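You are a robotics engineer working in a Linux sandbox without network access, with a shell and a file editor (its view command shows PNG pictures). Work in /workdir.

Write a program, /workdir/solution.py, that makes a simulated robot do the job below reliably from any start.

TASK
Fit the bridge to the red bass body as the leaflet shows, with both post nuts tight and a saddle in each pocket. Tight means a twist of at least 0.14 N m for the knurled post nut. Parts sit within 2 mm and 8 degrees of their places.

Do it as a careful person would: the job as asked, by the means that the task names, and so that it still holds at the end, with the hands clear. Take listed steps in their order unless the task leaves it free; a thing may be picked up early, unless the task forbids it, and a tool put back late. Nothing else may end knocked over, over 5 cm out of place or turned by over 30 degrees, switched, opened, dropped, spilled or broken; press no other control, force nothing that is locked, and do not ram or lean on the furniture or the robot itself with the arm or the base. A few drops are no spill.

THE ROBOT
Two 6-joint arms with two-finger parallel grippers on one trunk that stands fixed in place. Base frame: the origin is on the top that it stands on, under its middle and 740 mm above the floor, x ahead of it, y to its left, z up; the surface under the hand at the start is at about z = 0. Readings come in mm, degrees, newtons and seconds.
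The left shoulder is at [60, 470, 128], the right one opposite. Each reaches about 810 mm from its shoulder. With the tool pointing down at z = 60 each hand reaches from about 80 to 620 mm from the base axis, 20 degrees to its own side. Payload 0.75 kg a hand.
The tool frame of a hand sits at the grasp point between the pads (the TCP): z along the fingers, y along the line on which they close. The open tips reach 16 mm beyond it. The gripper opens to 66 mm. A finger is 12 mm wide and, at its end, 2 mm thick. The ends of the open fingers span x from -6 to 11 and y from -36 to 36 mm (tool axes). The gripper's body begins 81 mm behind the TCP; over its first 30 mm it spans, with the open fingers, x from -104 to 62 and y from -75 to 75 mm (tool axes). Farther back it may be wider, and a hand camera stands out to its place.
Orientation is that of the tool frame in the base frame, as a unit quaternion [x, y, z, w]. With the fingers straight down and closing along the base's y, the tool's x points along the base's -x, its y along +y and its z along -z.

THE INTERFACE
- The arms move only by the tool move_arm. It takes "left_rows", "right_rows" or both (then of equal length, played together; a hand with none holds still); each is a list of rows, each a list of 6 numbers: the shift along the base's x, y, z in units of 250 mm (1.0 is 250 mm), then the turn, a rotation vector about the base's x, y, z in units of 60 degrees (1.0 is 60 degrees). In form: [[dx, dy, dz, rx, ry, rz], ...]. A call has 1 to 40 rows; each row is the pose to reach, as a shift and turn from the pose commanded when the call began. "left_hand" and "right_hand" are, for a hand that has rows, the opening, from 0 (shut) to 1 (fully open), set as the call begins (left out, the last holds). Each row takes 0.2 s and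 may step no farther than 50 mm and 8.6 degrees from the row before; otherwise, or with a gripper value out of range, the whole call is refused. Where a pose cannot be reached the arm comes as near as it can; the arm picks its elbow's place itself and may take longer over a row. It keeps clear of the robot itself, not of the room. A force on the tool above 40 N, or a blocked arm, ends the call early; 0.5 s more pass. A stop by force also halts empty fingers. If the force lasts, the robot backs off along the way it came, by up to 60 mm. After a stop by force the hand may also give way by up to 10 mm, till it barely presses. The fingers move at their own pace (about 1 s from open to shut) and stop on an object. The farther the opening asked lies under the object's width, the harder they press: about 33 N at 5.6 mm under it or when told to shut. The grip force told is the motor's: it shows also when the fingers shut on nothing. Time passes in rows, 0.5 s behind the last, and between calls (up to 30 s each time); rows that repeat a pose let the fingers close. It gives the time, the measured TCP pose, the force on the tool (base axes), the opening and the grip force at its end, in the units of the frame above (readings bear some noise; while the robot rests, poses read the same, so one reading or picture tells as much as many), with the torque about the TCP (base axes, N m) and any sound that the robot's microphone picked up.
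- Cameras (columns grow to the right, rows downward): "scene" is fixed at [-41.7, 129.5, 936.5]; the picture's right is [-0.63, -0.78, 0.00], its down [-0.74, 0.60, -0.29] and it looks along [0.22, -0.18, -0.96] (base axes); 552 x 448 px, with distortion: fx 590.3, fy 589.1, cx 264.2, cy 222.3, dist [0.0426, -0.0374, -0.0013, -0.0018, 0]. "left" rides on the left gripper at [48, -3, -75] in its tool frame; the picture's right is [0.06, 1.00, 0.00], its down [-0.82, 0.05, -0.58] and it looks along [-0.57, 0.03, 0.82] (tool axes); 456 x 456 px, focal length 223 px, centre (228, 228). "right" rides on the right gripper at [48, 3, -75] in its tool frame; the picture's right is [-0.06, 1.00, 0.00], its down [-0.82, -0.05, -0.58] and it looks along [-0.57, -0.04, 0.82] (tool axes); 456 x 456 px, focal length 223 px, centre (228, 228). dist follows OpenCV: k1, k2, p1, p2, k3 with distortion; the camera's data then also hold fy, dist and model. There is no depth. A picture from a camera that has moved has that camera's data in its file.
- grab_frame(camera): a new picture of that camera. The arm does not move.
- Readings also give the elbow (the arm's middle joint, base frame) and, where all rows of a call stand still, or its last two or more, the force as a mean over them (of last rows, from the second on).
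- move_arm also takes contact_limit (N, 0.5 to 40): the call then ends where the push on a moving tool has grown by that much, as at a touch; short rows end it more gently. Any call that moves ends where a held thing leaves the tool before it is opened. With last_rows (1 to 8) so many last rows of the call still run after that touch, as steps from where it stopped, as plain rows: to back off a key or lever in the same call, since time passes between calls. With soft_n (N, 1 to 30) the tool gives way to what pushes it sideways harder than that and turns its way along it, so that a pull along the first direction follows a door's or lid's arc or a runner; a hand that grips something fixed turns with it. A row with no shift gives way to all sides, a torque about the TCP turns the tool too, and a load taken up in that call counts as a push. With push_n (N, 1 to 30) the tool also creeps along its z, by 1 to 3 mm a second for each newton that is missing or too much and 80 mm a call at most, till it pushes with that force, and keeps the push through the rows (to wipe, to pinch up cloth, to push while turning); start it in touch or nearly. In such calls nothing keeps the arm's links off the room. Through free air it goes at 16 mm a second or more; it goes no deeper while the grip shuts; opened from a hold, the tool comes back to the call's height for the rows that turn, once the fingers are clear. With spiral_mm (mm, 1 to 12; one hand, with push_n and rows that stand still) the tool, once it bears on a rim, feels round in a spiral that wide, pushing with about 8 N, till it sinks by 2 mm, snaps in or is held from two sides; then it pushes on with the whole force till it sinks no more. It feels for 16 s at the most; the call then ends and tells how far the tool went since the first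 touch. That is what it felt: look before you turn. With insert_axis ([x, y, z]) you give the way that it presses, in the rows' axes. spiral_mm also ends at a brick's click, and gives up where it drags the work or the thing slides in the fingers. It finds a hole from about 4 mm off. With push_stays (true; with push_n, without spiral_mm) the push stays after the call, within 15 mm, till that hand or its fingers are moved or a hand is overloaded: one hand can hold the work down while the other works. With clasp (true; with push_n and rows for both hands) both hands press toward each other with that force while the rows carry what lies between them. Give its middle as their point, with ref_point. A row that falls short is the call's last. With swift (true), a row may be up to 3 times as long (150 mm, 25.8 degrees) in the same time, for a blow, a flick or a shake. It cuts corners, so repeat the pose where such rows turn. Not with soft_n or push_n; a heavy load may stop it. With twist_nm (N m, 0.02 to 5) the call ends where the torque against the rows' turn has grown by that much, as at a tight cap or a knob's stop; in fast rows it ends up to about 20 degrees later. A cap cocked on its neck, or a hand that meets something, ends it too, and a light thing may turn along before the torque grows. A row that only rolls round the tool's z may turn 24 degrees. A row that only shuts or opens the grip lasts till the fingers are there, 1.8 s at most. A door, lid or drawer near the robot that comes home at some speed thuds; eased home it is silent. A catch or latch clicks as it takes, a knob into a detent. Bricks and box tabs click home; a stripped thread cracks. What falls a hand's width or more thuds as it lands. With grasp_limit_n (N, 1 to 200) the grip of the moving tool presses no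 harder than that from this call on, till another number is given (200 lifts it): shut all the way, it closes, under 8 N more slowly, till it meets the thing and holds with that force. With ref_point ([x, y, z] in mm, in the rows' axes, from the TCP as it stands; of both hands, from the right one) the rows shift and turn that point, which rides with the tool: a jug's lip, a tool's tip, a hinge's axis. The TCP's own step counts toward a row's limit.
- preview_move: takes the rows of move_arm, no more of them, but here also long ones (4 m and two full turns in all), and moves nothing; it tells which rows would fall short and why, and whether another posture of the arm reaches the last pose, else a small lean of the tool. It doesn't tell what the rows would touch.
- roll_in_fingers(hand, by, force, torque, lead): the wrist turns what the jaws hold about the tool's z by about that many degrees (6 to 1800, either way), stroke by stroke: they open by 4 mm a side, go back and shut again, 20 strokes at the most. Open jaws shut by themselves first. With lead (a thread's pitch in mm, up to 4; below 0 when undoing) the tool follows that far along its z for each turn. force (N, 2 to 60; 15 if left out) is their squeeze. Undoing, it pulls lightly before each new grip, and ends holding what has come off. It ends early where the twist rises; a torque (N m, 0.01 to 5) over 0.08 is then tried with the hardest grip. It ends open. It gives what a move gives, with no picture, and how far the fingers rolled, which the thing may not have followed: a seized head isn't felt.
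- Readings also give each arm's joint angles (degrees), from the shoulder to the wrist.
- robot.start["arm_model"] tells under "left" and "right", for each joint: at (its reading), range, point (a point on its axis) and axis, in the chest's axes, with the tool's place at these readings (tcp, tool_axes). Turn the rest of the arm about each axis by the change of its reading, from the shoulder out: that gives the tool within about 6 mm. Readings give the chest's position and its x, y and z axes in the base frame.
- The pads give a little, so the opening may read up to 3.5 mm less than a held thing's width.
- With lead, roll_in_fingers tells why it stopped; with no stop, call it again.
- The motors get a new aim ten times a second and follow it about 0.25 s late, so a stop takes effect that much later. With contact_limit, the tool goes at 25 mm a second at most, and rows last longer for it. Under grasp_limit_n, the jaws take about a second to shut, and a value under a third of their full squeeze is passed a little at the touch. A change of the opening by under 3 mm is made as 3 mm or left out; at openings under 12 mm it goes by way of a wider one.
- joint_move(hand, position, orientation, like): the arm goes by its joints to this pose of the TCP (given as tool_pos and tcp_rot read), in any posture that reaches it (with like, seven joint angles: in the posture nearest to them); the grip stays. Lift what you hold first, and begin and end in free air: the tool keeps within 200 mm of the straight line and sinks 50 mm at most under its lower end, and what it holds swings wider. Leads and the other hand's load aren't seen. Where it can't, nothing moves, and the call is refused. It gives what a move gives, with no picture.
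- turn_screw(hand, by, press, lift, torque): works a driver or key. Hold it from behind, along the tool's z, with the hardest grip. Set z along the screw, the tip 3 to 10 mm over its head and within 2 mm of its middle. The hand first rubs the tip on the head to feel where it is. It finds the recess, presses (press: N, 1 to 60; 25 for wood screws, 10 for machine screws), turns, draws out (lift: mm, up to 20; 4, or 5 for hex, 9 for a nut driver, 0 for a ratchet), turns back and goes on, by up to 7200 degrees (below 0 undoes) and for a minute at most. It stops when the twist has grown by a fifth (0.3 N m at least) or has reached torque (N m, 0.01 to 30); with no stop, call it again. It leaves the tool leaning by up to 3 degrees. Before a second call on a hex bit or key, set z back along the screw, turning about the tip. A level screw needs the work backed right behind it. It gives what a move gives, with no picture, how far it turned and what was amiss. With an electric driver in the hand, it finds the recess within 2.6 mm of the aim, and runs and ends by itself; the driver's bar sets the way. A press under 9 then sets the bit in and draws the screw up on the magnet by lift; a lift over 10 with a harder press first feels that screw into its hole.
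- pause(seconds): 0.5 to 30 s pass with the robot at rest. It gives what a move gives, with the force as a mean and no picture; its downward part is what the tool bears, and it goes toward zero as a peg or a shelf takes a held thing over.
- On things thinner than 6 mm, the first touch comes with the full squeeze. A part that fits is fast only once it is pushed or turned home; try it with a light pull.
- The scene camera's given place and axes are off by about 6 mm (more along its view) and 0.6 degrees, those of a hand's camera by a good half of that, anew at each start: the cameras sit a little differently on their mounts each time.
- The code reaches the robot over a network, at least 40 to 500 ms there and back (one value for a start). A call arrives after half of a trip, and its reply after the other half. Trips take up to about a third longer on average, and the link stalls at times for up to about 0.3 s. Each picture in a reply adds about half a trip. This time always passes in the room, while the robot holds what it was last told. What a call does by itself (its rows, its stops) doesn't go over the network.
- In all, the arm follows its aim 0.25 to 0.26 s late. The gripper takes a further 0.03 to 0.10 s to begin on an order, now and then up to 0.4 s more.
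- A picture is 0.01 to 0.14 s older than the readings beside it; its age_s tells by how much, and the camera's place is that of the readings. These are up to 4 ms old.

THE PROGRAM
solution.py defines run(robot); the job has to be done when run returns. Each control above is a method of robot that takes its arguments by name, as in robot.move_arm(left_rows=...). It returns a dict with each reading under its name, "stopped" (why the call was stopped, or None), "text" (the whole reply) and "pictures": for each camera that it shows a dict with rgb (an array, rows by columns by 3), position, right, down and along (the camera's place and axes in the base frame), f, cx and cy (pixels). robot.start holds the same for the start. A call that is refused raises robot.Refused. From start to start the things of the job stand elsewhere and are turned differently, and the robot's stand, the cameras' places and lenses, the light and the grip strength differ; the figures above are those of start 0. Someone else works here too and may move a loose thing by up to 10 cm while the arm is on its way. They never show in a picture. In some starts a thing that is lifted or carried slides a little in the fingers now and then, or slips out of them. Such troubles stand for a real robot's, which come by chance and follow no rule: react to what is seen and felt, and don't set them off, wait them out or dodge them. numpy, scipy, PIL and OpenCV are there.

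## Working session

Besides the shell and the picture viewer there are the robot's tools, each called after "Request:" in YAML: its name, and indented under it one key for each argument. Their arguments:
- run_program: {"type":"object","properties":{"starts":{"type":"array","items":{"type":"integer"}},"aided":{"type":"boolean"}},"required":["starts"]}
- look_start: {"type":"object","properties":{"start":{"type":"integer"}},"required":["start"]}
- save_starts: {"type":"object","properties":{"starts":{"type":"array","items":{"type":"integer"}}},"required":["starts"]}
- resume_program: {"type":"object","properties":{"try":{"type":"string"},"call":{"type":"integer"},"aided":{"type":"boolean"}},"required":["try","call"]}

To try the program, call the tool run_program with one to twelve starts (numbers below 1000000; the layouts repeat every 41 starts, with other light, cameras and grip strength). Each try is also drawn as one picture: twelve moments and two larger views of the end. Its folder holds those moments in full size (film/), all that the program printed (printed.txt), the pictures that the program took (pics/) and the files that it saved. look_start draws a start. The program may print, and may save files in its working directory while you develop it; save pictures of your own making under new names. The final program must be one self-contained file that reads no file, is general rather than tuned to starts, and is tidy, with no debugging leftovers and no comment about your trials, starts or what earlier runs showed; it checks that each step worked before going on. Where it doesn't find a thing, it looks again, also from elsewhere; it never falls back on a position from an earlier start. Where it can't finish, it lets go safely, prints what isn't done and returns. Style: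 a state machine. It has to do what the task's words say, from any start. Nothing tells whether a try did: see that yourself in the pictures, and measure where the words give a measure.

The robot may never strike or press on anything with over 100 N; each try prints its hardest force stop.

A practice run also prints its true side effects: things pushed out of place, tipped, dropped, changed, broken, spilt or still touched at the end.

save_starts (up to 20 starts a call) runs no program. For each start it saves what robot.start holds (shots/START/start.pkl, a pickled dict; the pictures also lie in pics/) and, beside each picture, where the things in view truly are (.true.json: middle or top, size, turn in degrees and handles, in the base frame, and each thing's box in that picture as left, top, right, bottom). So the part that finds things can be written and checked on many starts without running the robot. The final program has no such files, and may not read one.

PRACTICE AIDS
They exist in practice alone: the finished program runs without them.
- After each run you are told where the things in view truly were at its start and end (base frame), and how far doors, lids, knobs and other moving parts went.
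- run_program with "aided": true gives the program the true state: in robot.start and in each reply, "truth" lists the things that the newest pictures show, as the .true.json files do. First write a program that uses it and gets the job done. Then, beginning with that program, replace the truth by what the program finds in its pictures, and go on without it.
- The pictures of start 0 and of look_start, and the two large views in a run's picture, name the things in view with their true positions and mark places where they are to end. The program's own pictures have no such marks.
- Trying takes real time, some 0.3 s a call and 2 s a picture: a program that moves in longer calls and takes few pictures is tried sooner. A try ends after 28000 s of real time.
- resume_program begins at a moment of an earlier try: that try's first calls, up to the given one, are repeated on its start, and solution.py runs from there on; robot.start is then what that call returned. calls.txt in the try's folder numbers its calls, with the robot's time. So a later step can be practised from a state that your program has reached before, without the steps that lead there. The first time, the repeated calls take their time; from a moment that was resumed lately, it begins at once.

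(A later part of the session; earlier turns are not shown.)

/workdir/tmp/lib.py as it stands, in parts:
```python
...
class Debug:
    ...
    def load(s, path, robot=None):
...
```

```bash
cd /workdir; cat src/5_job.py
```

```text
# ------------------------------------------------------------------ the job

# width between the pads, opening on the way down, the tips' height, the part's middle along the tool's x
Grip = namedtuple('Grip', 'width opening height along')
GRIPS = {'bar': Grip(28, 42, 3., 3.), 'nut': Grip(18, 30, 3., 0.5), 'saddle': Grip(12, 26, 5.2, 2.5)}
SYMMETRY = {'bar': 180, 'saddle': 180, 'nut': 1}
Plan = namedtuple('Plan', 'cost arm grip direct')
HOVER = 40.
FITTED_BAR = BAR_EDGES + np.eye(12)[2] * WHEEL_TOP
ENTRY = {'bar': POST_TOP - WHEEL_TOP, 'nut': POST_TOP - WHEEL_TOP - BAR_TOP, 'saddle': POCKET_DEPTH}
STROKE = 168.
LEAST_SHARE = {'bar': 0.6, 'nut': 0.35, 'saddle': 0.6}


def grip_pose(kind, spin, lean):
    """The tool's pose in the part's frame."""
    grip = GRIPS[kind]
    middle = grip.along if lean == 0 else 3.5
    height = max(grip.height, 2 + 5.5 * abs(np.sin(np.radians(lean))))
    return turn(z=spin) @ shift(z=height + 2.5) @ turn(y=lean) @ DOWN @ shift(-middle, 0, 2.5 - TIP)


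def backed(T, distance):
    return T @ shift(z=-distance)


class Slot:
    """A part's place, in the body's frame."""

    def __init__(self, kind, x, y, z):
        self.kind, self.pose, self.filled = kind, shift(x, y, z), False


class Job:
    def __init__(self, robot):
        self.robot = robot
        self.left, self.right = self.arms = [Arm(robot, side) for side in ('left', 'right')]
        self.fitter = self.right
        self.calibration = Calibration(self.arms)
        self.body = self.terrain = None
        self.parts, self.views = [], []
        self.part = self.plan = self.held = self.slot = None
        self.slots = [Slot('bar', 0, 0, WHEEL_TOP)] + [Slot('nut', x, 0, WHEEL_TOP + BAR_TOP) for x in POSTS]
        self.slots += [Slot('saddle', x, y, WHEEL_TOP + BAR_TOP - POCKET_DEPTH) for x, y in POCKETS[::-1]]

    # ---- getting about

    def hull(self, arm, opening=None):
        spheres = hand_hull(arm.opening if opening is None else opening)
        if self.held is not None and self.plan.arm is arm:
            spheres = np.vstack([spheres, carried(self.held, part_hull(self.part.kind))])
        return spheres

    def gap(self, T, hull, parts=()):
        return self.terrain.clearance(carried(T, hull), parts) if self.terrain else 99.

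    def drawn_in(self, arm, q, height, radius):
        """Joint angles like q, with the tool at least this high and at most this far from the shoulder."""
        T = arm.true_pose(q)
        outward = (T[:3, 3] - arm.shoulder) * [1, 1, 0]
        for pull in range(int(max(0, norm(outward) - radius)), 300, 15):
            via = arm.solve(shift(*-pull * outward[:2] / norm(outward), max(0, height - T[2, 3])) @ T, q)
            if via is not None:
                return via
        return q

    def route(self, arm, goal):
        """Aims that lead to the goal, as clear of everything as can be."""
        hull, routes = self.hull(arm), []
        for rank, (height, radius) in enumerate([(0, 999), (110, 999), (140, 520), (190, 440), (250, 360), (320, 330)]):
            for ends in ((0, 1), (0,), (1,))[:3 if rank else 1]:
                stops = [arm.aim] + [self.drawn_in(arm, (arm.aim, goal)[end], height, radius) for end in ends] + [goal]
                aims = [q for a, b in zip(stops, stops[1:]) if norm(a - b) > 0.01 for q in arm.sweep(a, b)] or [goal]
                poses = [arm.true_pose(q) for q in [arm.aim] + aims]
                poses += [moved(A, between(B, A) / 2) for A, B in zip(poses, poses[1:])]
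                gaps = [min(self.gap(T, hull), T[2, 3] - TIP - 10) for T in poses]
                allowed = min(20, gaps[0] - 1, gaps[len(aims)] - 1)
                if min(gaps) >= allowed:
                    return aims
                routes.append((allowed - min(gaps), len(routes), aims))
        return min(routes)[2]

    def travel(self, arm, T, rows=12, opening=None):
        """Takes the tool to T through free air, and lets it settle there."""
        goal = arm.solve(T)
        if goal is None:
            raise Setback('a pose is out of reach')
        for other in self.arms:
            if other is not arm:
                self.park(other)
        arm.settle(self.route(arm, goal), rows, lead=False, trust=0.3, opening=opening)

    def park(self, arm):
        rest = shift(320, np.sign(arm.shoulder[1]) * 400, 290) @ DOWN
        if norm(arm.tool[:3, 3] - rest[:3, 3]) > 60:
            arm.play(self.route(arm, arm.solve(rest)))

    def viewpoints(self, arm, target, distances, headings, leans, ahead=14):
        """Reachable poses, clear of everything, from which the camera sees the target above the fingers."""
        outward = np.degrees(np.arctan2(*(target - arm.shoulder)[1::-1]))
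        for distance in distances:
            for lean in leans:
                for heading in headings:
                    attitude = turn(z=outward + heading) @ turn(y=-lean) @ DOWN
                    ray = (attitude @ turn(y=-ahead))[:3, 2]
                    T = shift(*target - distance * ray - attitude[:3, :3] @ arm.mount[:3, 3]) @ attitude
                    if arm.stretch(T) > 12 and self.gap(T, self.hull(arm)) > 25 and arm.solve(T) is not None:
                        yield T

    # ---- seeing

    def find_fingers(self, view):
        """Sets the camera's place on the gripper from the open fingers' outline."""
        edges, arm = finger_edges(FULL_OPENING), view.arm
        view.hidden[:] = False
        starts = [view.tool @ shift(x, y) for x in (-6, -2, 2, 6) for y in (-4, 0, 4)]
        fit = max((fit_edges(view, lambda eye: edges, view.tool, [5, 5, 5, .02, .02, .02], start, (8, 5, 3, 2, 1.5, 1.5))
                   for start in starts), key=lambda fit: fit.matched)
        DBG.note('fingers', arm.side, fit.matched, round(fit.share, 2), between(fit.pose, view.tool))  #dbg
        if fit.share > 0.6:
            arm.first_mount = inverse(fit.pose) @ view.pose
        view.refresh()
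        return fit.share > 0.6

    def sight_body(self, view):
        """Looks for the body's marks anywhere in the picture and calibrates the arm by them."""
        spread = [30, 30, 15, 5, 5, 20]
        X = find_body(view, spread, self.body and self.body.pose)
        fit = None if X is None else fit_edges(view, EDGES['body'], X, spread, reaches=(2, 1.5, 1.5))
        DBG.note('body', view.arm.side, fit and (fit.matched, round(fit.share, 2), between(fit.pose, np.eye(4))))  #dbg
        if fit is None or fit.share < 0.85 or fit.matched < 70:
            return False
        self.body = self.body or Thing('body', lying(*fit.pose[:2, 3], yaw_of(fit.pose)))
        self.calibration.add_pose(view, self.body, fit)
        self.calibration.solve()
        return True

    def notice(self, view):
        """Enters the parts that a picture shows into the list of parts.  Returns them with their poses."""
        view.refresh()
        noticed = []
        for kind, X in find_parts(view)[0]:
            known = [part for part in self.parts if part.kind == kind and norm((part.pose - X)[:2, 3]) < 18]
            if not known:
                known = [Thing(kind, X)]
                self.parts += known
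            noticed.append((known[0], X))
        return noticed

    def measure(self, view, part, height_doubt=1.2):
        """Fits the part where it is expected on the table.  Returns its pose as seen."""
        starts = [part.pose]
        for kind, X in find_parts(view)[0]:
            if kind == part.kind and norm((part.pose - X)[:2, 3]) < 25:
                yaws = range(0, 180, 20) if kind == 'saddle' else [0]
                starts += [X @ turn(z=yaw) for yaw in yaws]
        spread = [4, 4, height_doubt, 0.5, 0.5, 0.01 if part.kind == 'nut' else 15]
        fit = best_fit(view, EDGES[part.kind], starts, spread)
        yaw = yaw_of(part.pose) + wrapped(yaw_of(fit.pose) - yaw_of(part.pose), SYMMETRY[part.kind])
        X = fit.pose @ turn(z=yaw - yaw_of(fit.pose))
        DBG.note('measure', part.kind, fit.matched, round(fit.share, 2), between(X, np.eye(4)))  #dbg
        DBG.show(view, fit, part.kind)  #dbg
        return fit._replace(pose=X)

    def resight(self, arm):
        """Measures the part anew from where the hand is.  Returns its pose as seen."""
        view = arm.look()
        fit = self.measure(view, self.part)
        if fit.share < LEAST_SHARE[self.part.kind] or fit.matched < 20:
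            self.notice(view)
            raise Setback(f'the {self.part.kind} is not where it was')
        self.part.pose = lying(*fit.pose[:2, 3], yaw_of(fit.pose))
        return shift(z=fit.pose[2, 3]) @ self.part.pose

    def in_hand(self, view):
        """Measures the held part's pose in the tool's frame."""
        expected = view.tool @ self.held
        across = np.abs(self.held[1, :3]) > 0.7
        spread = np.r_[np.where(across, 0.4, [2, 2, 1]), np.where(across, 3, [1, 1, 1])]
        if self.part.kind == 'nut':
            spread[5] = 0.01
        starts = [view.tool @ shift(x, 0, z) @ self.held for x, z in ((0, 0), (2.5, 0), (-2.5, 0), (0, 3))]
        fit = max((fit_edges(view, EDGES[self.part.kind], expected, spread, start) for start in starts),
                  key=lambda fit: fit.matched)
        DBG.note('in hand', fit.matched, round(fit.share, 2), 'change', between(inverse(view.tool) @ fit.pose, self.held), 'at', (inverse(view.tool) @ fit.pose)[:3, 3], 'width', view.opening)  #dbg
        DBG.show(view, fit, 'held')  #dbg
        return fit

    # ---- planning

    def plans(self, kind, X, arms, others):
        """Ways to take hold of a part at X."""
        hull = hand_hull(GRIPS[kind].opening)
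        for arm in arms:
            for spin in range(0, 360, {'bar': 180, 'saddle': 90, 'nut': 30}[kind]):
                for lean in (0, 6, -6, 12, -12, 18, -18, 25, -25, 32, -32, 40, -40):
                    grip = grip_pose(kind, spin, lean)
                    low, high = X @ grip, backed(X @ grip, HOVER)
                    stretch = min(arm.stretch(low), arm.stretch(high) + 4)
                    if stretch < 11:
                        continue
                    direct = arm is self.fitter and lean == 0 and (kind != 'saddle' or spin % 180 == 0)
                    gap = min(self.gap(low, hull, others), self.gap(backed(low, HOVER / 2), hull, others))
                    cost = crowding(gap) + 0.15 * abs(lean) + 0.15 * max(0, 20 - stretch) + 8 * (not direct)
                    swing = norm(between(low, arm.tool)[3:])
                    yield Plan(cost + 0.02 * max(0, 30 - gap) + 0.006 * swing, arm, grip, direct)

    def best_plan(self, kind, X, arms):
        others = [part for part in self.parts if part is not self.part]
        for plan in sorted(self.plans(kind, X, arms, others), key=lambda plan: plan.cost):
            q = plan.arm.solve(X @ plan.grip)
            if q is not None and abs(q[5]) < 160:
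                return plan
        return None

    # ---- states

    def survey(self):
        """Looks the table over with both hands' cameras and calibrates the arms."""
        self.views, self.parts = [], []
        for arm in (self.right, self.left):
            side, fingers_found = np.sign(arm.shoulder[1]), False
            for x, y, lean in ((450, 190, 25), (430, 170, 0), (280, 170, 0), (120, 170, 0)):
                self.travel(arm, shift(x, side * y, 235) @ turn(y=-lean) @ DOWN, opening=FULL_OPENING)
                self.views.append(arm.look())
                fingers_found = fingers_found or self.find_fingers(self.views[-1])
                self.sight_body(self.views[-1])
        if self.body is None:
            raise Setback('the body is not in sight')
        middle = placed(self.body.pose, [0, -40, 45])
        for arm, headings in ((self.left, (0, -35, 35)), (self.right, (0, 90, -90, 180))):
            for heading in headings:
                distances = range(250 if arm is self.fitter else 280, 520, 20)
                for T in self.viewpoints(arm, middle, distances, [heading], (0, 12, -12, 24, 36), ahead=22):
                    if T[2, 3] > 170:
                        self.travel(arm, T)
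                        self.views.append(arm.look())
                        self.sight_body(self.views[-1])
                        break
        for view in self.views:
            for part, X in self.notice(view):
                self.calibration.add_bearing(view, part, X, 3. if part.kind == 'bar' else 1.5)
        self.calibration.solve()
        for view in self.views:
            view.refresh()
        self.terrain = Terrain(self.views, self.body.pose)
        DBG.world(self)  #dbg

    def approach(self):
        """Hovers over the part until a close look has settled how to take it."""
        measured = False
        for _ in range(6):
            plan = self.plan = self.best_plan(self.part.kind, self.part.pose, self.arms)
            if plan is None:
                raise Setback(f'the {self.part.kind} is out of reach')
            DBG.note('plan', self.part.kind, plan.arm.side, round(plan.cost, 1), plan.direct, between(self.part.pose @ plan.grip, DOWN))  #dbg
            hover = backed(self.part.pose @ plan.grip, HOVER)
            off = between(hover, plan.arm.tool)
            if measured and norm(off[:3]) < 12 and norm(off[3:]) < 10:
                return self.grasp
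            self.travel(plan.arm, hover, opening=GRIPS[self.part.kind].opening)
            self.resight(plan.arm)
            measured = True
        raise Setback(f'the {self.part.kind} does not stay put')

    def grasp(self):
        """Steers the fingers down round the part, shuts them and lifts it."""
        arm, grip, kind = self.plan.arm, self.plan.grip, self.part.kind
        arm.glide(backed(self.part.pose @ grip, 14), rows=14)
        X = self.resight(arm)
        for attempt in range(4):
            arm.land(X @ grip, np.array([0.8, 0.8, 0.8, 1, 1, 1]))
            X = self.resight(arm)
            off = between(inverse(arm.tool) @ X @ grip, np.eye(4))
            DBG.note('grasp off', off)  #dbg
            if (np.abs(off) < (1 + 0.3 * attempt) * np.array([0.9, 1.5, 1.1, 1.5, 1.5, 2.5])).all():
                break
        else:
            raise Setback(f'the fingers do not get round the {kind}')
        self.held = shift(y=-off[1]) @ inverse(arm.tool) @ X
        squared = turn(z=-off[5]) @ self.held
        self.held[:3, :3] = squared[:3, :3]
        arm.set_fingers(0)
        arm.glide(backed(arm.tool, HOVER), rows=8)
        self.held = inverse(arm.tool) @ self.in_hand(arm.look()).pose

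    def free_spot(self, for_fitter):
        """Where to set the held part down; if asked, such that the fitting hand can take it as it needs to."""
        kind, arm = self.part.kind, self.plan.arm
        others = [part for part in self.parts if part is not self.part]
        hull, body, spots = hand_hull(GRIPS[kind].opening), part_hull(kind), []
        grips = [grip_pose(kind, spin, 0) for spin in range(0, 360, 90 if kind == 'nut' else 180)]
        for x, y in np.mgrid[100:440:20, -200:240:20].reshape(2, -1).T:
            if self.gap(shift(x, y), part_hull('nut'), others) < 12:
                continue
            for yaw in range(0, 360, 30):
                X = lying(x, y, yaw)
                T = X @ inverse(self.held)
                cost = 0.01 * norm((X - self.part.pose)[:2, 3]) + 0.01 * norm(between(T, arm.tool)[3:])
                cost += crowding(self.gap(X, body, others), 25) / 3 + crowding(self.gap(T, hull, others), 14)
                cost += crowding(arm.stretch(backed(T, HOVER)) - 12, 25) / 4
                if for_fitter:
                    cost += min(crowding(self.gap(X @ grip, hull, others), 14) for grip in grips)
                    cost += crowding(self.fitter.stretch(backed(X @ grips[0], HOVER)) - 12, 25) / 4
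                spots.append((cost, len(spots), X))
        for cost, _, X in sorted(spots):
            q = arm.solve(X @ inverse(self.held))
            if q is not None and abs(q[5]) < 160:
                DBG.note('spot', round(cost, 1), between(X, np.eye(4)))  #dbg
                return X
        raise Setback(f'there is no room to set the {kind} down')

    def let_go(self, rise=HOVER):
        arm = self.plan.arm
        arm.set_fingers(GRIPS[self.part.kind].opening)
        self.held = None
        arm.glide(backed(arm.true_pose(arm.aim), rise), rows=8)

    def set_down(self, for_fitter=True):
        arm, X = self.plan.arm, self.free_spot(for_fitter)
        self.travel(arm, shift(z=25) @ X @ inverse(self.held))
        self.held = inverse(arm.tool) @ self.in_hand(arm.look()).pose
        arm.glide(shift(z=4) @ X @ inverse(self.held), rows=14)
        arm.glide(shift(z=-0.5) @ X @ inverse(self.held), trust=0)
        self.part.pose = X
        self.let_go()
        return self.approach

    # ---- fitting

    def site(self, view):
        """The body's pose as this picture shows it, by its marks and by the bar once that is on."""
        for slot in self.slots[1:]:
            if slot.filled:
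                view.cover(placed(self.body.pose @ slot.pose, CORNERS[slot.kind]))
        edges = np.vstack([BODY_EDGES, FITTED_BAR[::3]]) if self.slots[0].filled else BODY_EDGES
        fits = []
        for x, y in sorted(np.mgrid[-8:9:4, -8:9:4].reshape(2, -1).T.tolist(), key=norm):
            fits.append(fit_edges(view, lambda eye: edges, self.body.pose @ shift(x, y), [3, 3, 1.5, 0.3, 0.3, 1.5],
                                  reaches=(6, 4, 3, 2, 1.5, 1.5)))
            if fits[-1].share > 0.8:
                break
        fit = max(fits, key=lambda fit: fit.matched)
        DBG.note('site', fit.matched, round(fit.share, 2), between(fit.pose, self.body.pose))  #dbg
        DBG.show(view, fit, 'site')  #dbg
        if fit.share < 0.6 or fit.matched < 40:
            raise Setback('the body is not where it was')
        self.body = Thing('body', lying(*fit.pose[:2, 3], yaw_of(fit.pose)))
        if self.slot.kind != 'saddle':
            return fit.pose
        X = fit.pose  #dbg
        fit = fit_edges(view, lambda eye: FITTED_BAR, fit.pose, [0.3, 0.3, 0.1, 0.03, 0.03, 0.3], reaches=(1.5, 1.5))
        DBG.note('  bar', fit.matched, round(fit.share, 2), between(fit.pose, X))  #dbg
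        DBG.show(view, fit, 'bar')  #dbg
        return fit.pose

    def seat_for(self, site, angle=0):
        """The tool's pose that puts the held part in its place, with the last joint nearest to this angle."""
        kind, arm = self.slot.kind, self.fitter
        if kind == 'nut':
            centre, seat = self.held[:3, 3], site @ self.slot.pose @ DOWN
            q = arm.solve(seat @ shift(*-centre))
            seat = seat @ turn(z=0 if q is None else angle - q[5])
            return seat @ shift(*-centre)
        seats = [site @ self.slot.pose @ turn(z=spin) @ inverse(self.held) for spin in (0, 180)]
        return max(seats, key=lambda T: -T[:3, 0] @ site[:3, 0])

    def sight_seat(self):
        """Takes a picture of the held part and of the site.  Returns the tool's pose that seats the part."""
        view = self.fitter.look()
        X = self.in_hand(view).pose
        self.held = inverse(view.tool) @ X
        view.cover(placed(X, CORNERS[self.slot.kind]))
        site = self.site(view)
        DBG.note('part from place', between(X, site @ self.slot.pose), 'truth', DBG.truth(self))  #dbg
        return self.seat_for(site, self.fitter.aim[5])

    def line_up(self, angle=0):
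        """Brings the held part just above its place.  Returns the tool's pose that seats it."""
        arm, above = self.fitter, ENTRY[self.slot.kind]
        self.travel(arm, shift(z=above + 18) @ self.seat_for(self.body.pose, angle))
        seat = self.sight_seat()
        arm.glide(shift(z=above + 9) @ seat)
        arm.land(shift(z=above + 3) @ seat, np.array([0.7, 0.7, 1, 0.4, 0.4, 0.4]), 3)
        return self.sight_seat()

    def fit_bar(self):
        arm, seat = self.fitter, self.line_up()
        arm.settle(arm.line(shift(z=ENTRY['bar'] - 5) @ seat, 1.), trust=0)
        seat = self.sight_seat()
        arm.settle(arm.line(shift(z=-1) @ seat, 1.), trust=0)
        self.sight_seat()
        self.let_go()
        self.slot.filled = True

    def fit_saddle(self):
        arm, seat = self.fitter, self.line_up()
        for attempt in range(6):
            arm.settle(arm.line(shift(z=-0.5) @ seat, 0.7), trust=0)
            DBG.note('pressed', between(arm.tool, seat))  #dbg
            seat = self.sight_seat()
            if (arm.tool - seat)[2, 3] < 2.2:
                break
            arm.glide(shift(z=ENTRY['saddle'] + 2) @ seat, trust=0.3)
        self.let_go()
        self.slot.filled = True

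    def fit_nut(self):
        arm, seat = self.fitter, self.line_up(-STROKE)
        arm.settle(arm.line(shift(z=ENTRY['nut'] - 4) @ seat, 0.7), trust=0)
        DBG.note('pressed', between(arm.tool, seat))  #dbg
        self.sight_seat()
        arm.roll(STROKE, 10)
        DBG.note('turned', between(arm.tool, seat))  #dbg
        self.sight_seat()
        arm.set_fingers(26)
        self.held = None

    def centre_on_post(self, along=0.7, height=3.):
        """Steers the open fingers round the nut on its post.  Returns the gap between nut and bar."""
        arm = self.fitter
        for attempt in range(5):
            view = arm.look()
            post = self.site(view) @ self.slot.pose
            fit = best_fit(view, EDGES['nut'], [post @ shift(z=z) for z in (0, 3, 6)], [0.2, 0.2, 3, 0.1, 0.1, 0.01])
            T = post @ shift(z=height + TIP) @ DOWN
            T = T @ turn(z=yaw_of(inverse(T) @ arm.tool)) @ shift(x=-along)
            off = between(inverse(arm.tool) @ T, np.eye(4))
            DBG.note('centre', off, 'nut', fit.matched, round(fit.share, 2), between(fit.pose, post)[:3], DBG.truth(self)[1:2])  #dbg
            if (np.abs(off[:5]) < (1 + 0.25 * attempt) * np.array([0.9, 1.4, 1.2, 1, 1])).all():
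                break
            arm.glide(T, rows=20, trust=0.4)
        return (fit.pose - post)[2, 3]
```

```bash
cd /workdir; cat src/debug.py dev/x3.py dev/common.py dev/off.py dev/x2.py; ls runs
```

```text
# ------------------------------------------------------------------ development only
import pickle, os, sys, time
np.set_printoptions(precision=2, suppress=True, linewidth=200)
class Logged:
    def __init__(s, robot): s._r = robot; s.start = robot.start; s.Refused = robot.Refused; s.n = 0; s.log = []
    def __getattr__(s, name):
        if name.startswith('_'): raise AttributeError(name)
        f = getattr(s._r, name)
        def call(**k):
            o = f(**k); s.n += 1
            s.log.append((name, {a: b for a, b in k.items()}, {a: b for a, b in o.items() if a != 'pictures'}))
            if name not in ('grab_frame', 'preview_move') and (o.get('stopped') or name != 'move_arm' or set(k) & {'push_n', 'spiral_mm', 'twist_nm'}):
                print('   #%d' % s.n, name, {a: b for a, b in k.items() if 'rows' not in a}, 'stopped:', o.get('stopped'), '|', ' '.join(l for l in o['text'].split('\n') if not l.startswith(('left_', 'right_', 'chest', 'clock'))))
            return o
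        return call
    def __reduce__(s): return (int, (0,))
class Debug:
    robot = None; fits = {}; count = 0; quiet = False
    def note(s, *a):
        if not s.quiet: print('#%d' % (s.robot.n if s.robot else 0), *a)
    def fit(s, view, fit, points, good, shown):
        if len(s.fits) > 400: del s.fits[next(iter(s.fits))]
        s.fits[id(fit.covariance)] = (fit.covariance, view.project(points), good, shown)
    looks = {}
    def look(s, arm):
        s.looks[s.robot.n] = (arm.side, arm.joints, arm.opening, arm.errors, arm.first_mount, arm.balance)
    def landing(s, arm):
        s.last_landing = between(arm.true_pose(arm.joints), arm.true_pose(arm.aim))
    def show(s, view, fits, name, half=None, sc=None):
        fits = [fits] if isinstance(fits, Fit) else fits
        U = np.vstack([s.fits[id(f.covariance)][1][s.fits[id(f.covariance)][3]] for f in fits] + [np.zeros((0, 2))])
        if not len(U): U = np.array([[0, 0], [456, 456.]])
        lo, hi = U.min(0), U.max(0); half = half or int(max(40, (hi - lo).max() / 2 + 15)); c = ((lo + hi) / 2).astype(int)
        sc = 300 / half / 2 * (1.5 if half > 70 else 1)
        im = cv2.copyMakeBorder((255 * (view.rgb[..., ::-1] / 255.) ** .75).astype(np.uint8), half, half, half, half, 0)[c[1]:c[1] + 2 * half, c[0]:c[0] + 2 * half]
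        im = cv2.resize(im, None, fx=sc, fy=sc, interpolation=cv2.INTER_CUBIC)
        for f in fits:
            _, uv, good, shown = s.fits[id(f.covariance)]
            for u, g, sh in zip(uv - c + half, good, shown):
                if sh: cv2.circle(im, tuple(np.round(((u + .5) * sc - .5) * 16).astype(int)), 13, (255, 255, 0) if g else (255, 0, 255), -1, cv2.LINE_AA, 4)
        if s.robot is None: s.image = im; return
        os.makedirs('dbg', exist_ok=True); s.count += 1
        cv2.imwrite('dbg/%03d_%s.png' % (s.robot.n, name), im)
    def world(s, job):
        for a in job.arms: print(a.side, 'errors', a.errors)
        print('body', between(job.body.pose, np.eye(4))[PLANAR], 'parts', [(p.kind, *np.round(between(p.pose, np.eye(4))[PLANAR]).astype(int).tolist()) for p in job.parts])
        print('chi', [(x.arm.side[0] + x.thing.kind[:2], round(float(norm(Calibration.linearise(x)[0])), 1)) for x in job.calibration.sightings if x.thing.kind == 'body' or norm(Calibration.linearise(x)[0]) > 2])
        h = job.terrain.height; im = cv2.applyColorMap((255 * np.sqrt(np.minimum(h, 265) / 265)).astype(np.uint8), cv2.COLORMAP_VIRIDIS)
        im = cv2.resize(im.transpose(1, 0, 2)[::-1], None, fx=2, fy=2, interpolation=cv2.INTER_NEAREST)
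        for p in job.parts:
            for x, y, z, r in carried(p.pose, part_hull(p.kind)):
                cv2.circle(im, (int((x + 100) / 2), int((480 - y) / 2)), int(r / 2), {'bar': (255, 255, 255), 'nut': (0, 0, 255), 'saddle': (0, 255, 255)}[p.kind], -1)
        cv2.imwrite('terrain.png', im)
    def checkpoint(s, job, name):
        import copy
        j = copy.copy(job); j.views = []
        if j.terrain is not None:
            j.terrain = copy.copy(j.terrain); j.terrain.distance = j.terrain.distance.astype(np.float16)
        os.makedirs('ck', exist_ok=True)
        class P(pickle.Pickler):
            def persistent_id(self, o):
                return o.__name__ if isinstance(o, type) and globals().get(o.__name__) is o and o.__module__ == __name__ else None
        import gzip
        with gzip.open('ck/%03d_%s.pkl' % (s.robot.n, name), 'wb', 1) as f: P(f, protocol=1).dump(j)
    def load(s, path, robot=None):
        import gzip
        class U(pickle.Unpickler):
            def persistent_load(self, name): return globals()[name]
        with gzip.open(path, 'rb') as f: j = U(f).load()
        if j.terrain is not None: j.terrain.distance = j.terrain.distance.astype(np.float32)
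        j.robot = robot
        for a in j.arms: a.robot = robot
        return j
    def truth(s, job):
        T = s.robot.log[-1][2].get('truth') if s.robot else None
        if not T: return ''
        bar = [t for t in T if t['name'] == 'bridge bar']; c = job.fitter.tool[:3, 3]
        t = min(T, key=lambda t: norm(np.array(t['centre']) - c))
        return t['centre'], t['yaw'], t['tilt'], bar and bar[0]['centre']
    def resume(s, run, call, robot):
        import glob
        robot.n = call
        return s.load(glob.glob('/workdir/runs/%s/ck/%03d_*.pkl' % (run, call))[0], robot)
    def begin(s, robot):
        s.robot = Logged(robot); s.t0 = time.time(); return s.robot
    def end(s):
        pickle.dump((s.robot.start, s.robot.log, s.looks), open('log.pkl', 'wb')); print('calls', s.robot.n, 'real s', round(time.time() - s.t0), 'cpu', round(time.process_time()))
DBG = Debug()
def fetch(job, kind):
    job.part = min([p for p in job.parts if p.kind == kind], key=lambda p: norm(p.pose[:2, 3] - [200, -100]))
    while True:
        job.approach(); job.grasp()
        if job.plan.direct: return
        job.set_down()
def nuts(r): return [t['yaw'] for t in r.get('truth', []) if t['centre'][2] > 25 and t['name'][:3] in ('knu',)]
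def run(robot):
    robot = DBG.begin(robot)
    try:
        job = DBG.resume('017_start23', 166, robot); arm = job.right
        def steps(name, ds, size=1):
            o = []
            for d in ds:
                arm.roll(arm.aim[5] + d, size); o.append('%.1f/%.2f/%.2f/%d' % (arm.joints[5], (arm.aim - arm.joints)[5], arm.reply['right_wrist_torque'][2], nuts(arm.reply)[0]))
            print(name, 'w', arm.opening, between(arm.tool, job.body.pose @ job.slot.pose @ shift(z=TIP) @ DOWN)[:3], ' '.join(o))
        job.slot = job.slots[2]; fetch(job, 'nut'); job.fit_nut()
        for k in range(10):
            arm.roll(-STROKE); gap = job.centre_on_post(); arm.set_fingers(0)
            stopped = arm.roll(STROKE, 20 if gap > 1.2 else 10, twist_nm=0.1); print('E stroke', arm.joints[5], nuts(arm.reply))
            arm.set_fingers(26)
            if stopped: break
        arm.roll(0); job.centre_on_post(2); arm.set_fingers(0)
        steps('E back', [-1] * 4 + [-3] * 8)
        steps('E forth', [3] * 7 + [2] * 14)
        arm.set_fingers(26); arm.roll(0); job.centre_on_post(2.5, 1.2); arm.set_fingers(0)
        steps('E deep', [2] * 14)
        arm.set_fingers(26); arm.roll(0); job.centre_on_post(1.5, 2); arm.set_fingers(0)
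        steps('E fast', [25], 12)
        arm.set_fingers(26); arm.roll(0); job.centre_on_post(1)
        r = arm.take(robot.roll_in_fingers(hand='right', by=90, lead=1., torque=0.18)); print('E', nuts(r), between(arm.tool, job.body.pose @ job.slot.pose @ shift(z=TIP) @ DOWN)[:3])
    finally:
        DBG.end()
def fetch(job, kind):
    job.part = min([p for p in job.parts if p.kind == kind], key=lambda p: norm(p.pose[:2, 3] - [200, -100]))
    while True:
        job.approach(); job.grasp()
        if job.plan.direct: return
        job.set_down()
# offline access to a run:  r=Run('010_start0'); v=r.view(call)
exec(open('/workdir/tmp/lib.py').read())
import json,glob
sys.path.insert(0,'/workdir/dev'); from mont import mont
class Run:
    def __init__(s,d,st=None):
        s.d=d='/workdir/runs/'+d; L=pickle.load(open(d+'/log.pkl','rb'))
        if isinstance(L,list): s.start=pickle.load(open('/workdir/shots/%d/start.pkl'%(int(d.split('start')[1])),'rb')); s.log=L; s.looks={}
        else: s.start,s.log,s.looks=L
        if 'arm_model' not in s.start or not {'right','left'}<=set(s.start.get('pictures',{})): s.start=pickle.load(open('/workdir/shots/%d/start.pkl'%(int(d.split('start')[1])%41),'rb'))
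        s.job=Job(s); g=[i+1 for i,l in enumerate(s.log) if l[0]=='grab_frame']
        f=sorted(glob.glob(d+'/pics/*.png'),key=lambda p:int(os.path.basename(p).split('_')[0]))
        s.files=dict(zip(g,f[len(f)-len(g):])); s.grabs=g
    def view(s,n,own=True):
        side=s.log[n-1][1]['camera']; a=s.job.left if side=='left' else s.job.right
        if n in s.looks:
            _,a.joints,a.opening,e,m,a.balance=s.looks[n]
            if own: a.errors,a.first_mount=e,m
        else: a.take([l[2] for l in s.log[:n] if 'left_tool_pos' in l[2]][-1])
        pic=dict(s.start['pictures'][side]); pic['rgb']=cv2.imread(s.files[n])[...,::-1].copy()
        return View(pic,a)
def bundle(items,model,g0,gsig,rounds=(3,2,1.5,1.5,1.5)):
    """items: dict(view,X,sig,key); model(g,item,eye)->edges with a fixed count"""
    g=np.array(g0,float); keys=sorted({it['key'] for it in items},key=str); x=np.zeros((len(keys),6)); G=len(g)
    sig=np.array([[it['sig'] for it in items if it['key']==k][0] for k in keys],float)
    for reach in rounds:
        R=[];J=[];W0=[]
        for it in items:
            k=keys.index(it['key']); X=it['Xf']=moved(it['X'],x[k]); v=it['view']; eye=it.setdefault('eye',placed(inverse(X),v.pose[:3,3])); E=model(g,it,eye)
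            f,n,st,sh=find_edges(v,X,E,reach); P=placed(X,E[:,:3]); r=((f-v.project(P))*n).sum(1); j=np.zeros((len(r),G+6*len(keys)))
            j[:,G+6*k:G+6*k+6]=pixel_slopes(v,X,P,n)
            for i in range(G): j[:,i]=((v.project(placed(X,model(g+1e-3*np.eye(G)[i],it,eye)[:,:3]))-v.project(P))*n).sum(1)/1e-3
            R.append(r);J.append(j);W0.append(np.clip((st-2)/6,0,1)); it['fit']=Fit(X,np.eye(6),0,0); DBG.fit(v,it['fit'],P,(st>3)&(np.abs(r)<.6),sh); it['r']=r; it['st']=st
        r,J,w0=np.concatenate(R),np.vstack(J),np.concatenate(W0); z=np.r_[g,x.ravel()]; z0=np.r_[g0,0*x.ravel()]; W=np.diag(1/np.r_[gsig,sig.ravel()]**2); d=0*z
        for k in range(4):
            rr=r-J@d; w=4*w0/(1+(rr/max(.45,reach*.45/(1+k)))**2)**2; H=J.T@(J*w[:,None])+W; d=d+np.linalg.solve(H,J.T@(w*rr)-W@(z+d-z0))
        g=(z+d)[:G]; x=(z+d)[G:].reshape(-1,6)
    print('g',g,'\nsd',np.sqrt(np.diag(np.linalg.inv(H)))[:G],'rms',np.sqrt((w*rr**2).sum()/w.sum()).round(3))
    return g,dict(zip(keys,x))
def picture(view,fits,half=None):
    DBG.show(view,fits,'',half); return DBG.image
def fetch(job, kind):
    job.part = min([p for p in job.parts if p.kind == kind], key=lambda p: norm(p.pose[:2, 3] - [200, -100]))
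    while True:
        job.approach(); job.grasp()
        if job.plan.direct: return
        job.set_down()
def run(robot):
    robot = DBG.begin(robot)
    try:
        job = Job(robot); job.survey(); DBG.checkpoint(job, 'survey')
        for i in (0, 3, 4, 1):
            job.slot = job.slots[i]; kind = job.slot.kind
            fetch(job, kind); DBG.checkpoint(job, kind)
            getattr(job, 'fit_' + kind)(); job.parts.remove(job.part); DBG.checkpoint(job, 'fitted')
    finally:
        DBG.end()
003_start4
004_start4
005_start4
006_start4
007_start0
007_start2
007_start23
007_start4
008_start4
009_start4
010_start0
010_start17
010_start34
010_start9
011_start0
011_start17
011_start34
012_start0
012_start4
013_start0
014_start0
014_start17
014_start4
015_start0
016_start0
017_start0
017_start23
018_start23
019_start23
020_start23
021_start23
022_start23
023_start23
```

View /workdir/start0/pics/000_scene.png

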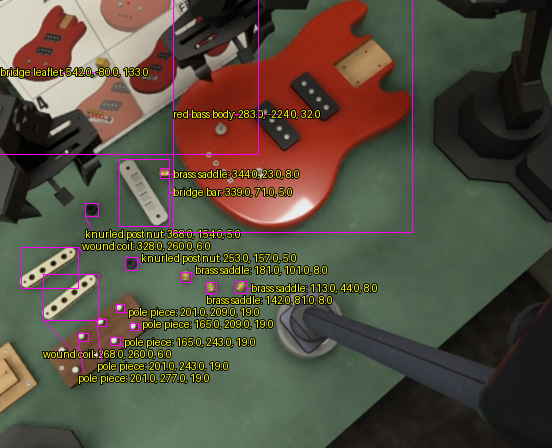

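```bash
cd /workdir; ls shots/0 shots/0/pics; python3 - <<'E'
import json,glob
for s in range(40):
    T={}
    for f in glob.glob(f'shots/{s}/pics/*.true.json'):
        d=json.load(open(f)); d=d if isinstance(d,list) else d.get('things',d)
        for t in d: T[(t['name'],tuple(t.get('centre',t.get('top'))))]=t
    if s==0: print(list(T.values())[0]); print(sorted(set(k[0] for k in T)))
    o=[]
    for n,sh in (('red bass body','B'),('bridge bar','bar'),('knurled post nut','N'),('brass saddle','S'),('bridge leaflet','L')):
        o.append(sh+' '+' '.join('%d,%d'%(k[1][0],k[1][1]) for k in T if k[0]==n))
    print(s,' | '.join(o))
E
```

```text
shots/0:
pics
start.pkl

shots/0/pics:
000_left.json
000_left.png
000_left.true.json
000_right.json
000_right.png
000_right.true.json
000_scene.json
000_scene.png
000_scene.true.json
{'name': 'bridge bar', 'centre': [339.0, 71.0, 5.0], 'size': [28.0, 126.0, 10.0], 'yaw': -96.0, 'tilt': 0, 'foot_top_z': [0.0, 10.0], 'box': [124, 79, 156, 187]}
['brass saddle', 'bridge bar', 'bridge leaflet', 'knurled post nut', 'pole piece', 'red bass body', 'wound coil']
0 B 283,-224 | bar 339,71 | N 368,154 253,157 | S 142,81 181,101 113,44 344,23 | L 542,-80
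1 B 333,-374 | bar 300,-111 | N 289,-1 344,14 | S 160,-127 317,-68 457,-12 147,-74 | L 592,-230
2 B 283,-274 | bar 285,52 | N 272,119 393,-25 | S 83,-50 316,-32 125,69 235,-13 | L 542,-130
3 B 383,-374 | bar 367,-84 | N 103,-78 479,7 | S 217,0 460,-111 472,-37 173,-174 | L 
4 B 283,-224 | bar 360,64 | N 252,131 359,114 | S 386,16 303,107 121,156 373,160 | L 545,-59
5 B 383,-274 | bar 125,24 | N 337,12 247,73 | S 424,49 517,152 168,-154 464,17 | L 
6 B 333,-324 | bar 354,-20 | N 449,45 237,44 | S 304,-74 402,71 114,-94 | L 
7 B  | bar 412,3 | N 87,-6 303,-6 | S 456,77 221,-23 205,32 557,143 | L 
8 B  | bar 468,-19 | N 401,69 373,5 | S 296,-28 329,88 100,-144 200,4 | L 
9 B 383,-124 | bar 73,153 | N 154,34 205,206 | S 408,171 305,135 435,227 369,150 | L 
10 B 333,-424 | bar 488,-13 | N 95,-136 408,-165 | S 365,-151 124,-194 319,-173 230,-84 | L 592,-280
11 B 333,-424 | bar 416,-43 | N 340,-173 226,-142 | S 262,-157 142,-80 305,-133 460,-119 | L 592,-280
12 B 383,-224 | bar 427,81 | N 156,-13 270,47 | S 96,177 392,149 269,147 320,74 | L 
13 B 333,-374 | bar 350,-99 | N 553,11 428,42 | S 372,-16 452,-44 148,-96 43,-241 | L 600,-270
14 B 383,-224 | bar 579,189 | N 457,70 384,44 | S 227,128 109,129 277,97 347,38 | L 
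15 B 283,-274 | bar 363,24 | N 263,-3 253,38 | S 306,70 438,142 125,111 27,-195 | L 545,-138
16 B 383,-224 | bar 449,89 | N 307,111 322,23 | S 225,39 166,24 533,198 149,211 | L 
17 B 333,-424 | bar 547,-23 | N 105,-269 423,-128 | S 150,-238 101,-130 353,-131 213,-56 | L 592,-280
18 B 333,-424 | bar 288,-94 | N 457,46 421,18 | S 55,-186 232,-178 436,-166 496,-26 | L 600,-271
19 B 383,-224 | bar 421,76 | N 192,-60 321,80 | S 471,132 246,105 121,125 100,10 | L 
20 B  | bar 437,-60 | N 430,3 445,83 | S 348,-1 372,71 507,108 383,22 | L 
21 B  | bar 448,-112 | N 528,10 351,-88 | S 231,-12 269,-116 370,-44 286,-74 | L 
22 B  | bar 423,-104 | N 191,-136 107,-18 | S 151,-160 277,-128 441,38 405,-6 | L 
23 B 283,-224 | bar 271,72 | N 172,39 144,146 | S 24,95 371,88 74,43 357,151 | L 551,-80
24 B  | bar 354,-111 | N 397,-39 453,32 | S 462,-21 514,-2 184,-44 167,-112 | L 
25 B 383,-324 | bar 425,-67 | N 291,47 356,3 | S 282,-61 115,-107 328,58 338,-77 | L 
26 B  | bar 391,-111 | N 416,-25 518,-92 | S 361,-177 359,-20 140,-186 238,-161 | L 
27 B  | bar 462,-17 | N 482,93 357,-50 | S 185,11 253,9 350,32 147,-162 | L 
28 B 383,-124 | bar 343,199 | N 486,228 | S 229,206 435,198 457,278 272,127 | L 
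29 B  | bar 414,104 | N 258,80 542,181 | S 425,57 136,115 315,44 486,54 | L 
30 B 383,-224 | bar 456,79 | N 143,12 412,23 | S 446,178 351,32 470,210 | L 
31 B 333,-174 | bar 390,107 | N 387,204 432,68 | S 439,213 221,132 421,158 218,72 | L 592,-30
32 B 383,-224 | bar 454,64 | N 367,144 192,95 | S 204,162 69,72 303,76 444,135 | L 
33 B 333,-174 | bar 401,181 | N 364,81 309,127 | S 391,130 212,82 56,63 214,181 | L 601,-63
34 B 383,-374 | bar 403,-39 | N 589,45 80,-155 | S 519,-48 185,-235 113,-63 345,38 | L 642,-230
35 B 333,-324 | bar 400,-59 | N 146,-101 230,-76 | S 345,16 256,43 280,-49 211,5 | L 
36 B 383,-324 | bar 479,7 | N 304,-14 44,-120 | S 362,-16 197,-193 367,-63 364,41 | L 
37 B 283,-224 | bar 293,71 | N 136,88 408,215 | S 74,121 220,159 406,20 401,112 | L 542,-80
38 B 383,-324 | bar 311,-26 | N 431,33 273,33 | S 108,-9 151,-146 398,38 187,-159 | L 
39 B 383,-424 | bar 473,-32 | N 242,-107 144,-344 | S 66,-252 207,-133 430,-174 426,-108 | L 642,-280
```

```bash
cd /workdir; sed -n 1,140p runs/017_start23/printed.txt | cut -c1-190
```

```text
#3 fingers right 110 1.0 [ 3.34  0.01 -2.53 -0.02  0.    0.01]
#3 body right None
#5 body right None
#7 body right (176, np.float64(1.0), array([267.95, -79.87,   5.45,   2.43,   2.34,   0.7 ]))
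#9 body right (148, np.float64(1.0), array([285.69, -91.02,   0.39,   0.18,   0.23,   0.7 ]))
#12 fingers left 105 0.95 [ 1.14  0.24  0.97  0.01  0.   -0.01]
#12 body left None
#14 body left None
#16 body left None
#18 body left None
#20 body left (165, np.float64(0.94), array([288.14, -78.35,  -7.35,   1.44,  -0.4 ,   1.74]))
#22 body left (127, np.float64(0.72), array([276.44, -91.93,   2.3 ,   0.85,   0.42,   0.1 ]))
#24 body left (124, np.float64(0.91), array([278.85, -90.16,   1.59,  -0.09,  -0.23,   0.82]))
#27 body right (174, np.float64(1.0), array([281.06, -92.22,   0.38,   0.06,   0.07,  -0.01]))
#29 body right (176, np.float64(1.0), array([280.7 , -91.96,   0.03,  -0.03,   0.24,  -0.08]))
#31 body right (144, np.float64(1.0), array([280.64, -92.74,  -0.06,  -0.01,   0.11,  -0.03]))
left errors [ 0.19 -0.35  0.04  1.1  -1.5  -1.73  0.04 -0.8   0.58 -0.01  0.    0.01 -0.01  0.14  0.01]
right errors [ 0.91  0.1   0.2  -3.4   0.34  1.84 -0.04  0.8  -0.38  0.    0.05  0.01 -0.1   0.03  0.01]
body [282.69 -93.14  -0.29] parts [('saddle', 372, 84, 0), ('saddle', 75, 40, 0), ('nut', 173, 36, 0), ('saddle', 358, 145, 0), ('bar', 272, 68, 31), ('saddle', 25, 92, 0), ('nut', 145, 144,
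chi [('rbo', 0.5), ('rbo', 0.9), ('lbo', 1.6), ('lbo', 1.0), ('rbo', 0.5), ('rbo', 0.7), ('rbo', 1.0)]
#31 plan bar right 0.7 True [ 269.22   66.64   18.9    -0.     -0.   -149.2 ]
#34 measure bar 234 0.94 [270.92  69.54   1.82   0.03  -0.02  30.36]
#34 plan bar right 0.2 True [ 268.33   68.02   18.9     0.     -0.   -149.64]
#36 measure bar 240 0.97 [270.65  69.48   1.73   0.1    0.08  30.45]
#37   land [ 0.21 -0.04  2.58  0.31 -0.01  0.02]
#38   land [ 1.14 -0.11  8.01  0.37 -0.24 -0.02]
#39   land [ 0.63 -0.04  2.18  0.02  0.14  0.1 ]
#40   land [ 0.33  0.39  4.51  0.23 -0.16  0.21]
#41   land [ 0.42  1.19  2.21  0.24 -0.17 -0.26]
#42 measure bar 229 0.92 [270.52  69.68   1.57   0.     0.12  30.42]
#42 grasp off [-0.98  0.58  2.36 -0.12 -0.27 -0.22]
#43   land [ 0.15 -1.26 -0.56  0.02  0.14  0.18]
#44   land [-0.14  0.58  0.87  0.1  -0.09 -0.21]
#45 measure bar 222 0.9 [270.48  69.56   1.87  -0.03   0.09  30.44]
#45 grasp off [-0.26  0.65  0.58 -0.04 -0.13 -0.23]
#48 in hand 196 0.84 change [-0.15 -0.15 -0.14  0.05  0.02 -0.25] at [ 2.54 -0.15 19.34] width 27.8
#51 in hand 171 0.74 change [-0.    0.04 -0.01  0.09 -0.09 -0.02] at [ 2.54 -0.11 19.33] width 27.8
#51 site 111 1.0 [-0.52 -0.21  0.65  0.13  0.05  0.09]
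#51 part from place [  3.02   4.54  41.84  -0.11   0.29 179.78] truth ([286.0, -85.0, 94.0], 90.0, 1, [286.0, -85.0, 94.0])
#53   land [ 1.84  2.5   1.42  0.51 -0.52  0.37]
#54   land [ 1.55  1.04  0.69  0.27 -0.07  0.02]
#55   land [-1.29 -1.59 -1.96 -0.3   0.14 -0.07]
#56 in hand 200 0.86 change [-0.02 -0.03 -0.02  0.18 -0.23  0.  ] at [ 2.52 -0.14 19.31] width 27.8
#56 site 78 0.93 [-0.08  0.03  0.74 -0.06  0.01 -0.1 ]
#56 part from place [  -1.2    -1.9    18.98    0.03   -0.65 -179.98] truth ([282.0, -92.0, 71.0], 90.0, 1, [282.0, -92.0, 71.0])
#58 in hand 207 0.89 change [ 0.03 -0.01  0.01  0.05  0.4  -0.02] at [ 2.54 -0.15 19.32] width 27.8
#58 site 72 0.86 [-0.35  0.31  0.47 -0.03  0.05  0.05]
#58 part from place [   0.65   -0.29   14.29   -0.55    0.23 -179.95] truth ([284.0, -90.0, 66.0], 90.0, 0, [284.0, -90.0, 66.0])
#61 in hand 193 0.83 change [ 0.05 -0.01 -0.    0.01 -0.08  0.13] at [ 2.59 -0.16 19.31] width 27.8
#61 site 64 0.88 [ 0.04 -0.33  0.68 -0.06  0.06  0.01]
#61 part from place [   0.31    0.36    0.25    0.06    0.04 -179.97] truth ([283.0, -89.0, 52.0], 90.0, 0, [283.0, -89.0, 52.0])
#63 plan saddle right 11.1 False [82.2  39.6  19.36  0.   18.    0.  ]
#65 measure saddle 52 1.0 [74.26 40.28  1.22  0.   -0.01 21.19]
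#65 plan saddle right 11.2 False [81.23 42.98 19.36 -3.33 17.79 21.01]
#67 measure saddle 52 1.0 [74.26 40.31  1.19 -0.   -0.   21.56]
#67 plan saddle right 11.1 False [81.21 43.05 19.36 -3.39 17.79 21.38]
#69 measure saddle 82 0.91 [74.75 40.55  0.53  0.49 -0.59 20.37]
#70   land [ 1.36 -0.8  -1.36 -0.23  0.19 -0.34]
#71   land [ 0.08 -1.8  -1.04 -0.18  0.09 -0.21]
#72   land [-1.31  0.05  0.55  0.01 -0.    0.08]
#73   land [ 0.69 -0.88 -0.92 -0.14 -0.02 -0.11]
#74 measure saddle 82 0.91 [74.44 40.39  0.96  0.07 -0.19 21.41]
#74 grasp off [ 1.07  1.15 -1.08  0.22 -0.03 -1.14]
#75   land [-0.01 -0.28 -0.23 -0.09 -0.12 -0.13]
#76 measure saddle 81 0.9 [74.34 40.46  1.44  0.2  -0.27 21.06]
#76 grasp off [ 0.18  0.32 -0.68 -0.19  0.07  0.18]
#79 in hand 53 0.9 change [ 0.13 -0.12 -0.14  0.14 -0.57 -0.03] at [ 1.45 -0.05 19.89] width 10.8
#79 spot 0.5 [100.  60.   0.   0.   0.   0.]
#81 in hand 38 1.0 change [-1.34 -0.01 -0.04 -0.04 -5.08  0.15] at [ 0.11 -0.06 19.86] width 10.8
#85 plan saddle right 0.4 True [102.5  60.   21.1   0.    0.    0. ]
#87 measure saddle 90 1.0 [99.86 61.24  1.16 -0.01 -0.1  -0.05]
#87 plan saddle right 0.3 True [102.36  61.24  21.1    0.     0.    -0.05]
#89 measure saddle 88 0.98 [99.93 61.45  1.26  0.09  0.05  0.82]
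#90   land [-0.38 -0.98 -2.08 -0.3   0.04 -0.05]
#91   land [-0.1  -0.68 -2.68 -0.2   0.04  0.07]
#92   land [-0.58 -1.18 -0.58 -0.19  0.04  0.06]
#93   land [-0.16 -1.88 -2.26 -0.53  0.03 -0.06]
#94   land [-1.   -0.78 -1.69 -0.08  0.05  0.19]
#95 measure saddle 86 0.96 [99.53 61.27  1.47  0.21  0.28  0.2 ]
#95 grasp off [-0.61  0.56 -1.9  -0.08 -0.05  0.81]
#96   land [-0.8   0.05 -0.29  0.07 -0.07  0.  ]
#97 measure saddle 90 1.0 [99.6  61.3   1.55 -0.03  0.15  0.52]
#97 grasp off [-0.87 -0.02 -0.36  0.07  0.07 -0.32]
#100 in hand 37 1.0 change [-0.07 -0.1   0.31  0.1   0.14 -0.33] at [ 1.59 -0.14 21.04] width 10.8
#102 in hand 36 1.0 change [ 0.21  0.02 -0.21  0.01  0.44  0.08] at [ 1.8  -0.12 20.83] width 10.8
#102 site 144 0.87 [-0.    0.09  0.26 -0.46  0.22 -0.1 ]
#102   bar 128 0.82 [ 0.08  0.09  0.07 -0.   -0.    0.01]
#102 part from place [ 0.92 -0.29 23.11  0.88  0.    0.25] truth ([312.0, -93.0, 85.0], 90.0, 1, [283.0, -89.0, 52.0])
#104   land [-0.56 -0.25 -1.74 -0.1   0.11 -0.09]
#105   land [-1.02 -0.04 -0.03 -0.1  -0.01  0.01]
#106   land [ 0.13  0.35 -0.66  0.01  0.11 -0.1 ]
#107 in hand 36 0.92 change [ 1.67 -0.15 -1.76  0.08  2.52  0.08] at [ 3.47 -0.27 19.07] width 10.8
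#107 site 121 0.76 [ 0.19  0.07  0.59 -0.33  0.19  0.02]
#107   bar 122 0.83 [ 0.17  0.13  0.06 -0.   -0.   -0.01]
#107 part from place [-1.83  0.26  7.77 -0.17  2.66 -0.2 ] truth ([311.0, -92.0, 68.0], 90.0, 1, [283.0, -89.0, 52.0])
#108 pressed [ 0.05  0.68  4.09  0.4  -0.31  0.4 ]
#109 in hand 37 0.9 change [ 0.89 -0.11 -1.23  0.18  0.96 -0.08] at [ 4.35 -0.38 17.84] width 10.8
#109 site 128 0.82 [-0.11  0.2   0.57 -0.33  0.21  0.06]
#109   bar 107 0.78 [ 0.11  0.08  0.07 -0.    0.    0.14]
#109 part from place [-0.66  0.43  5.27  0.22  0.64  0.27] truth ([313.0, -91.0, 64.0], 90.0, 3, [283.0, -89.0, 52.0])
#111 pressed [ 2.38  2.77  6.15  0.86 -0.74 -0.02]
#112 in hand 36 1.0 change [-2.15  0.16  1.99  0.06 -3.89 -0.03] at [ 2.2  -0.22 19.83] width 10.8
#112 site 116 0.77 [ 0.22 -0.23  0.52  0.24 -0.08  0.16]
#112   bar 115 0.83 [ 0.51 -0.02  0.07 -0.    0.    0.13]
#112 part from place [ 4.55  4.    4.24  0.2  -4.34 -0.21] truth ([316.0, -89.0, 65.0], 90.0, 5, [284.0, -90.0, 52.0])
#114 pressed [ 0.09  0.57  1.26  0.   -0.15 -0.02]
#115 in hand 34 1.0 change [-1.63  0.02  1.9  -0.02 -2.07  0.08] at [ 0.57 -0.2  21.73] width 10.8
#115 site 126 0.78 [-0.01  0.08  0.67 -0.14  0.15 -0.2 ]
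#115   bar 114 0.77 [ 0.12  0.08  0.02 -0.    0.    0.17]
#115 part from place [ 1.99  0.15 -0.65  0.4  -2.45  0.04] truth ([312.0, -92.0, 62.0], 90.0, 1, [283.0, -89.0, 52.0])
#117 plan saddle left 8.2 False [374.74  84.26  21.1    0.     0.     0.  ]
#120 measure saddle 100 0.87 [372.62  82.91   1.1   -0.21  -0.25  25.02]
#120 plan saddle left 8.6 False [373.68  80.64  21.1    0.     0.   -64.98]
#122 measure saddle 86 0.96 [372.81  83.17   0.96  -0.51  -0.15  25.21]
#122 plan saddle left 8.3 False [373.88  80.91  21.1    0.     0.   -64.79]
#124 measure saddle 87 0.97 [372.49  83.06   1.47  -0.63  -0.14  25.75]
#125   land [-1.2   2.09 -2.49  0.25  0.12 -0.09]
#126   land [ 0.41  0.99 -0.26 -0.    0.14 -0.19]
#127   land [-0.31  1.09 -0.87  0.13 -0.07 -0.19]
#128 measure saddle 85 0.94 [372.54  83.12   2.02  -0.46  -0.19  25.29]
#128 grasp off [-1.07 -0.13 -1.41  0.12 -0.09  0.27]
#129   land [ 0.47 -0.47 -1.97 -0.12 -0.06  0.12]
#130   land [-0.24  0.82 -1.73  0.25  0.12  0.11]
#131   land [-0.14  0.43  1.4  -0.    0.14 -0.15]
#132   land [ 0.76 -0.37  0.93 -0.12 -0.06 -0.15]
#133 measure saddle 87 0.97 [372.72  83.22   1.89  -0.52  -0.31  25.11]
#133 grasp off [ 0.67 -0.33  1.05  0.    0.14  0.03]
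#136 in hand 41 1.0 change [-1.25  0.06  1.43 -0.05 -2.5   0.14] at [ 1.97  0.07 23.57] width 12.8
#136 spot 1.3 [260.  40.   0.   0.   0.  30.]
#138 in hand 41 1.0 change [-0.31  0.05  0.96  0.11  0.86 -0.12] at [ 1.66  0.12 24.53] width 12.8
#142 plan saddle right 0.4 True [262.17  41.25  21.1    0.     0.    30.  ]
#145 measure saddle 88 0.98 [258.96  41.41   0.98  -0.1   -0.06  29.57]
#145 plan saddle right 0.2 True [261.14  42.65  21.1    0.     0.    29.57]
#147 measure saddle 90 1.0 [258.95  41.76   0.6    0.08  -0.05  29.16]
#148   land [ 0.3   0.12 -1.19  0.13 -0.03 -0.06]
#149   land [-0.67 -1.31 -3.18 -0.29  0.21 -0.06]
#150   land [-0.61  1.44  0.19  0.39 -0.08  0.04]
#151   land [ 0.31  0.92 -0.61  0.1   0.08  0.03]
#152 measure saddle 87 0.97 [259.04  41.86   0.78   0.05   0.07  28.85]
#152 grasp off [ 0.59 -0.62 -0.8   0.12 -0.02  0.34]
```

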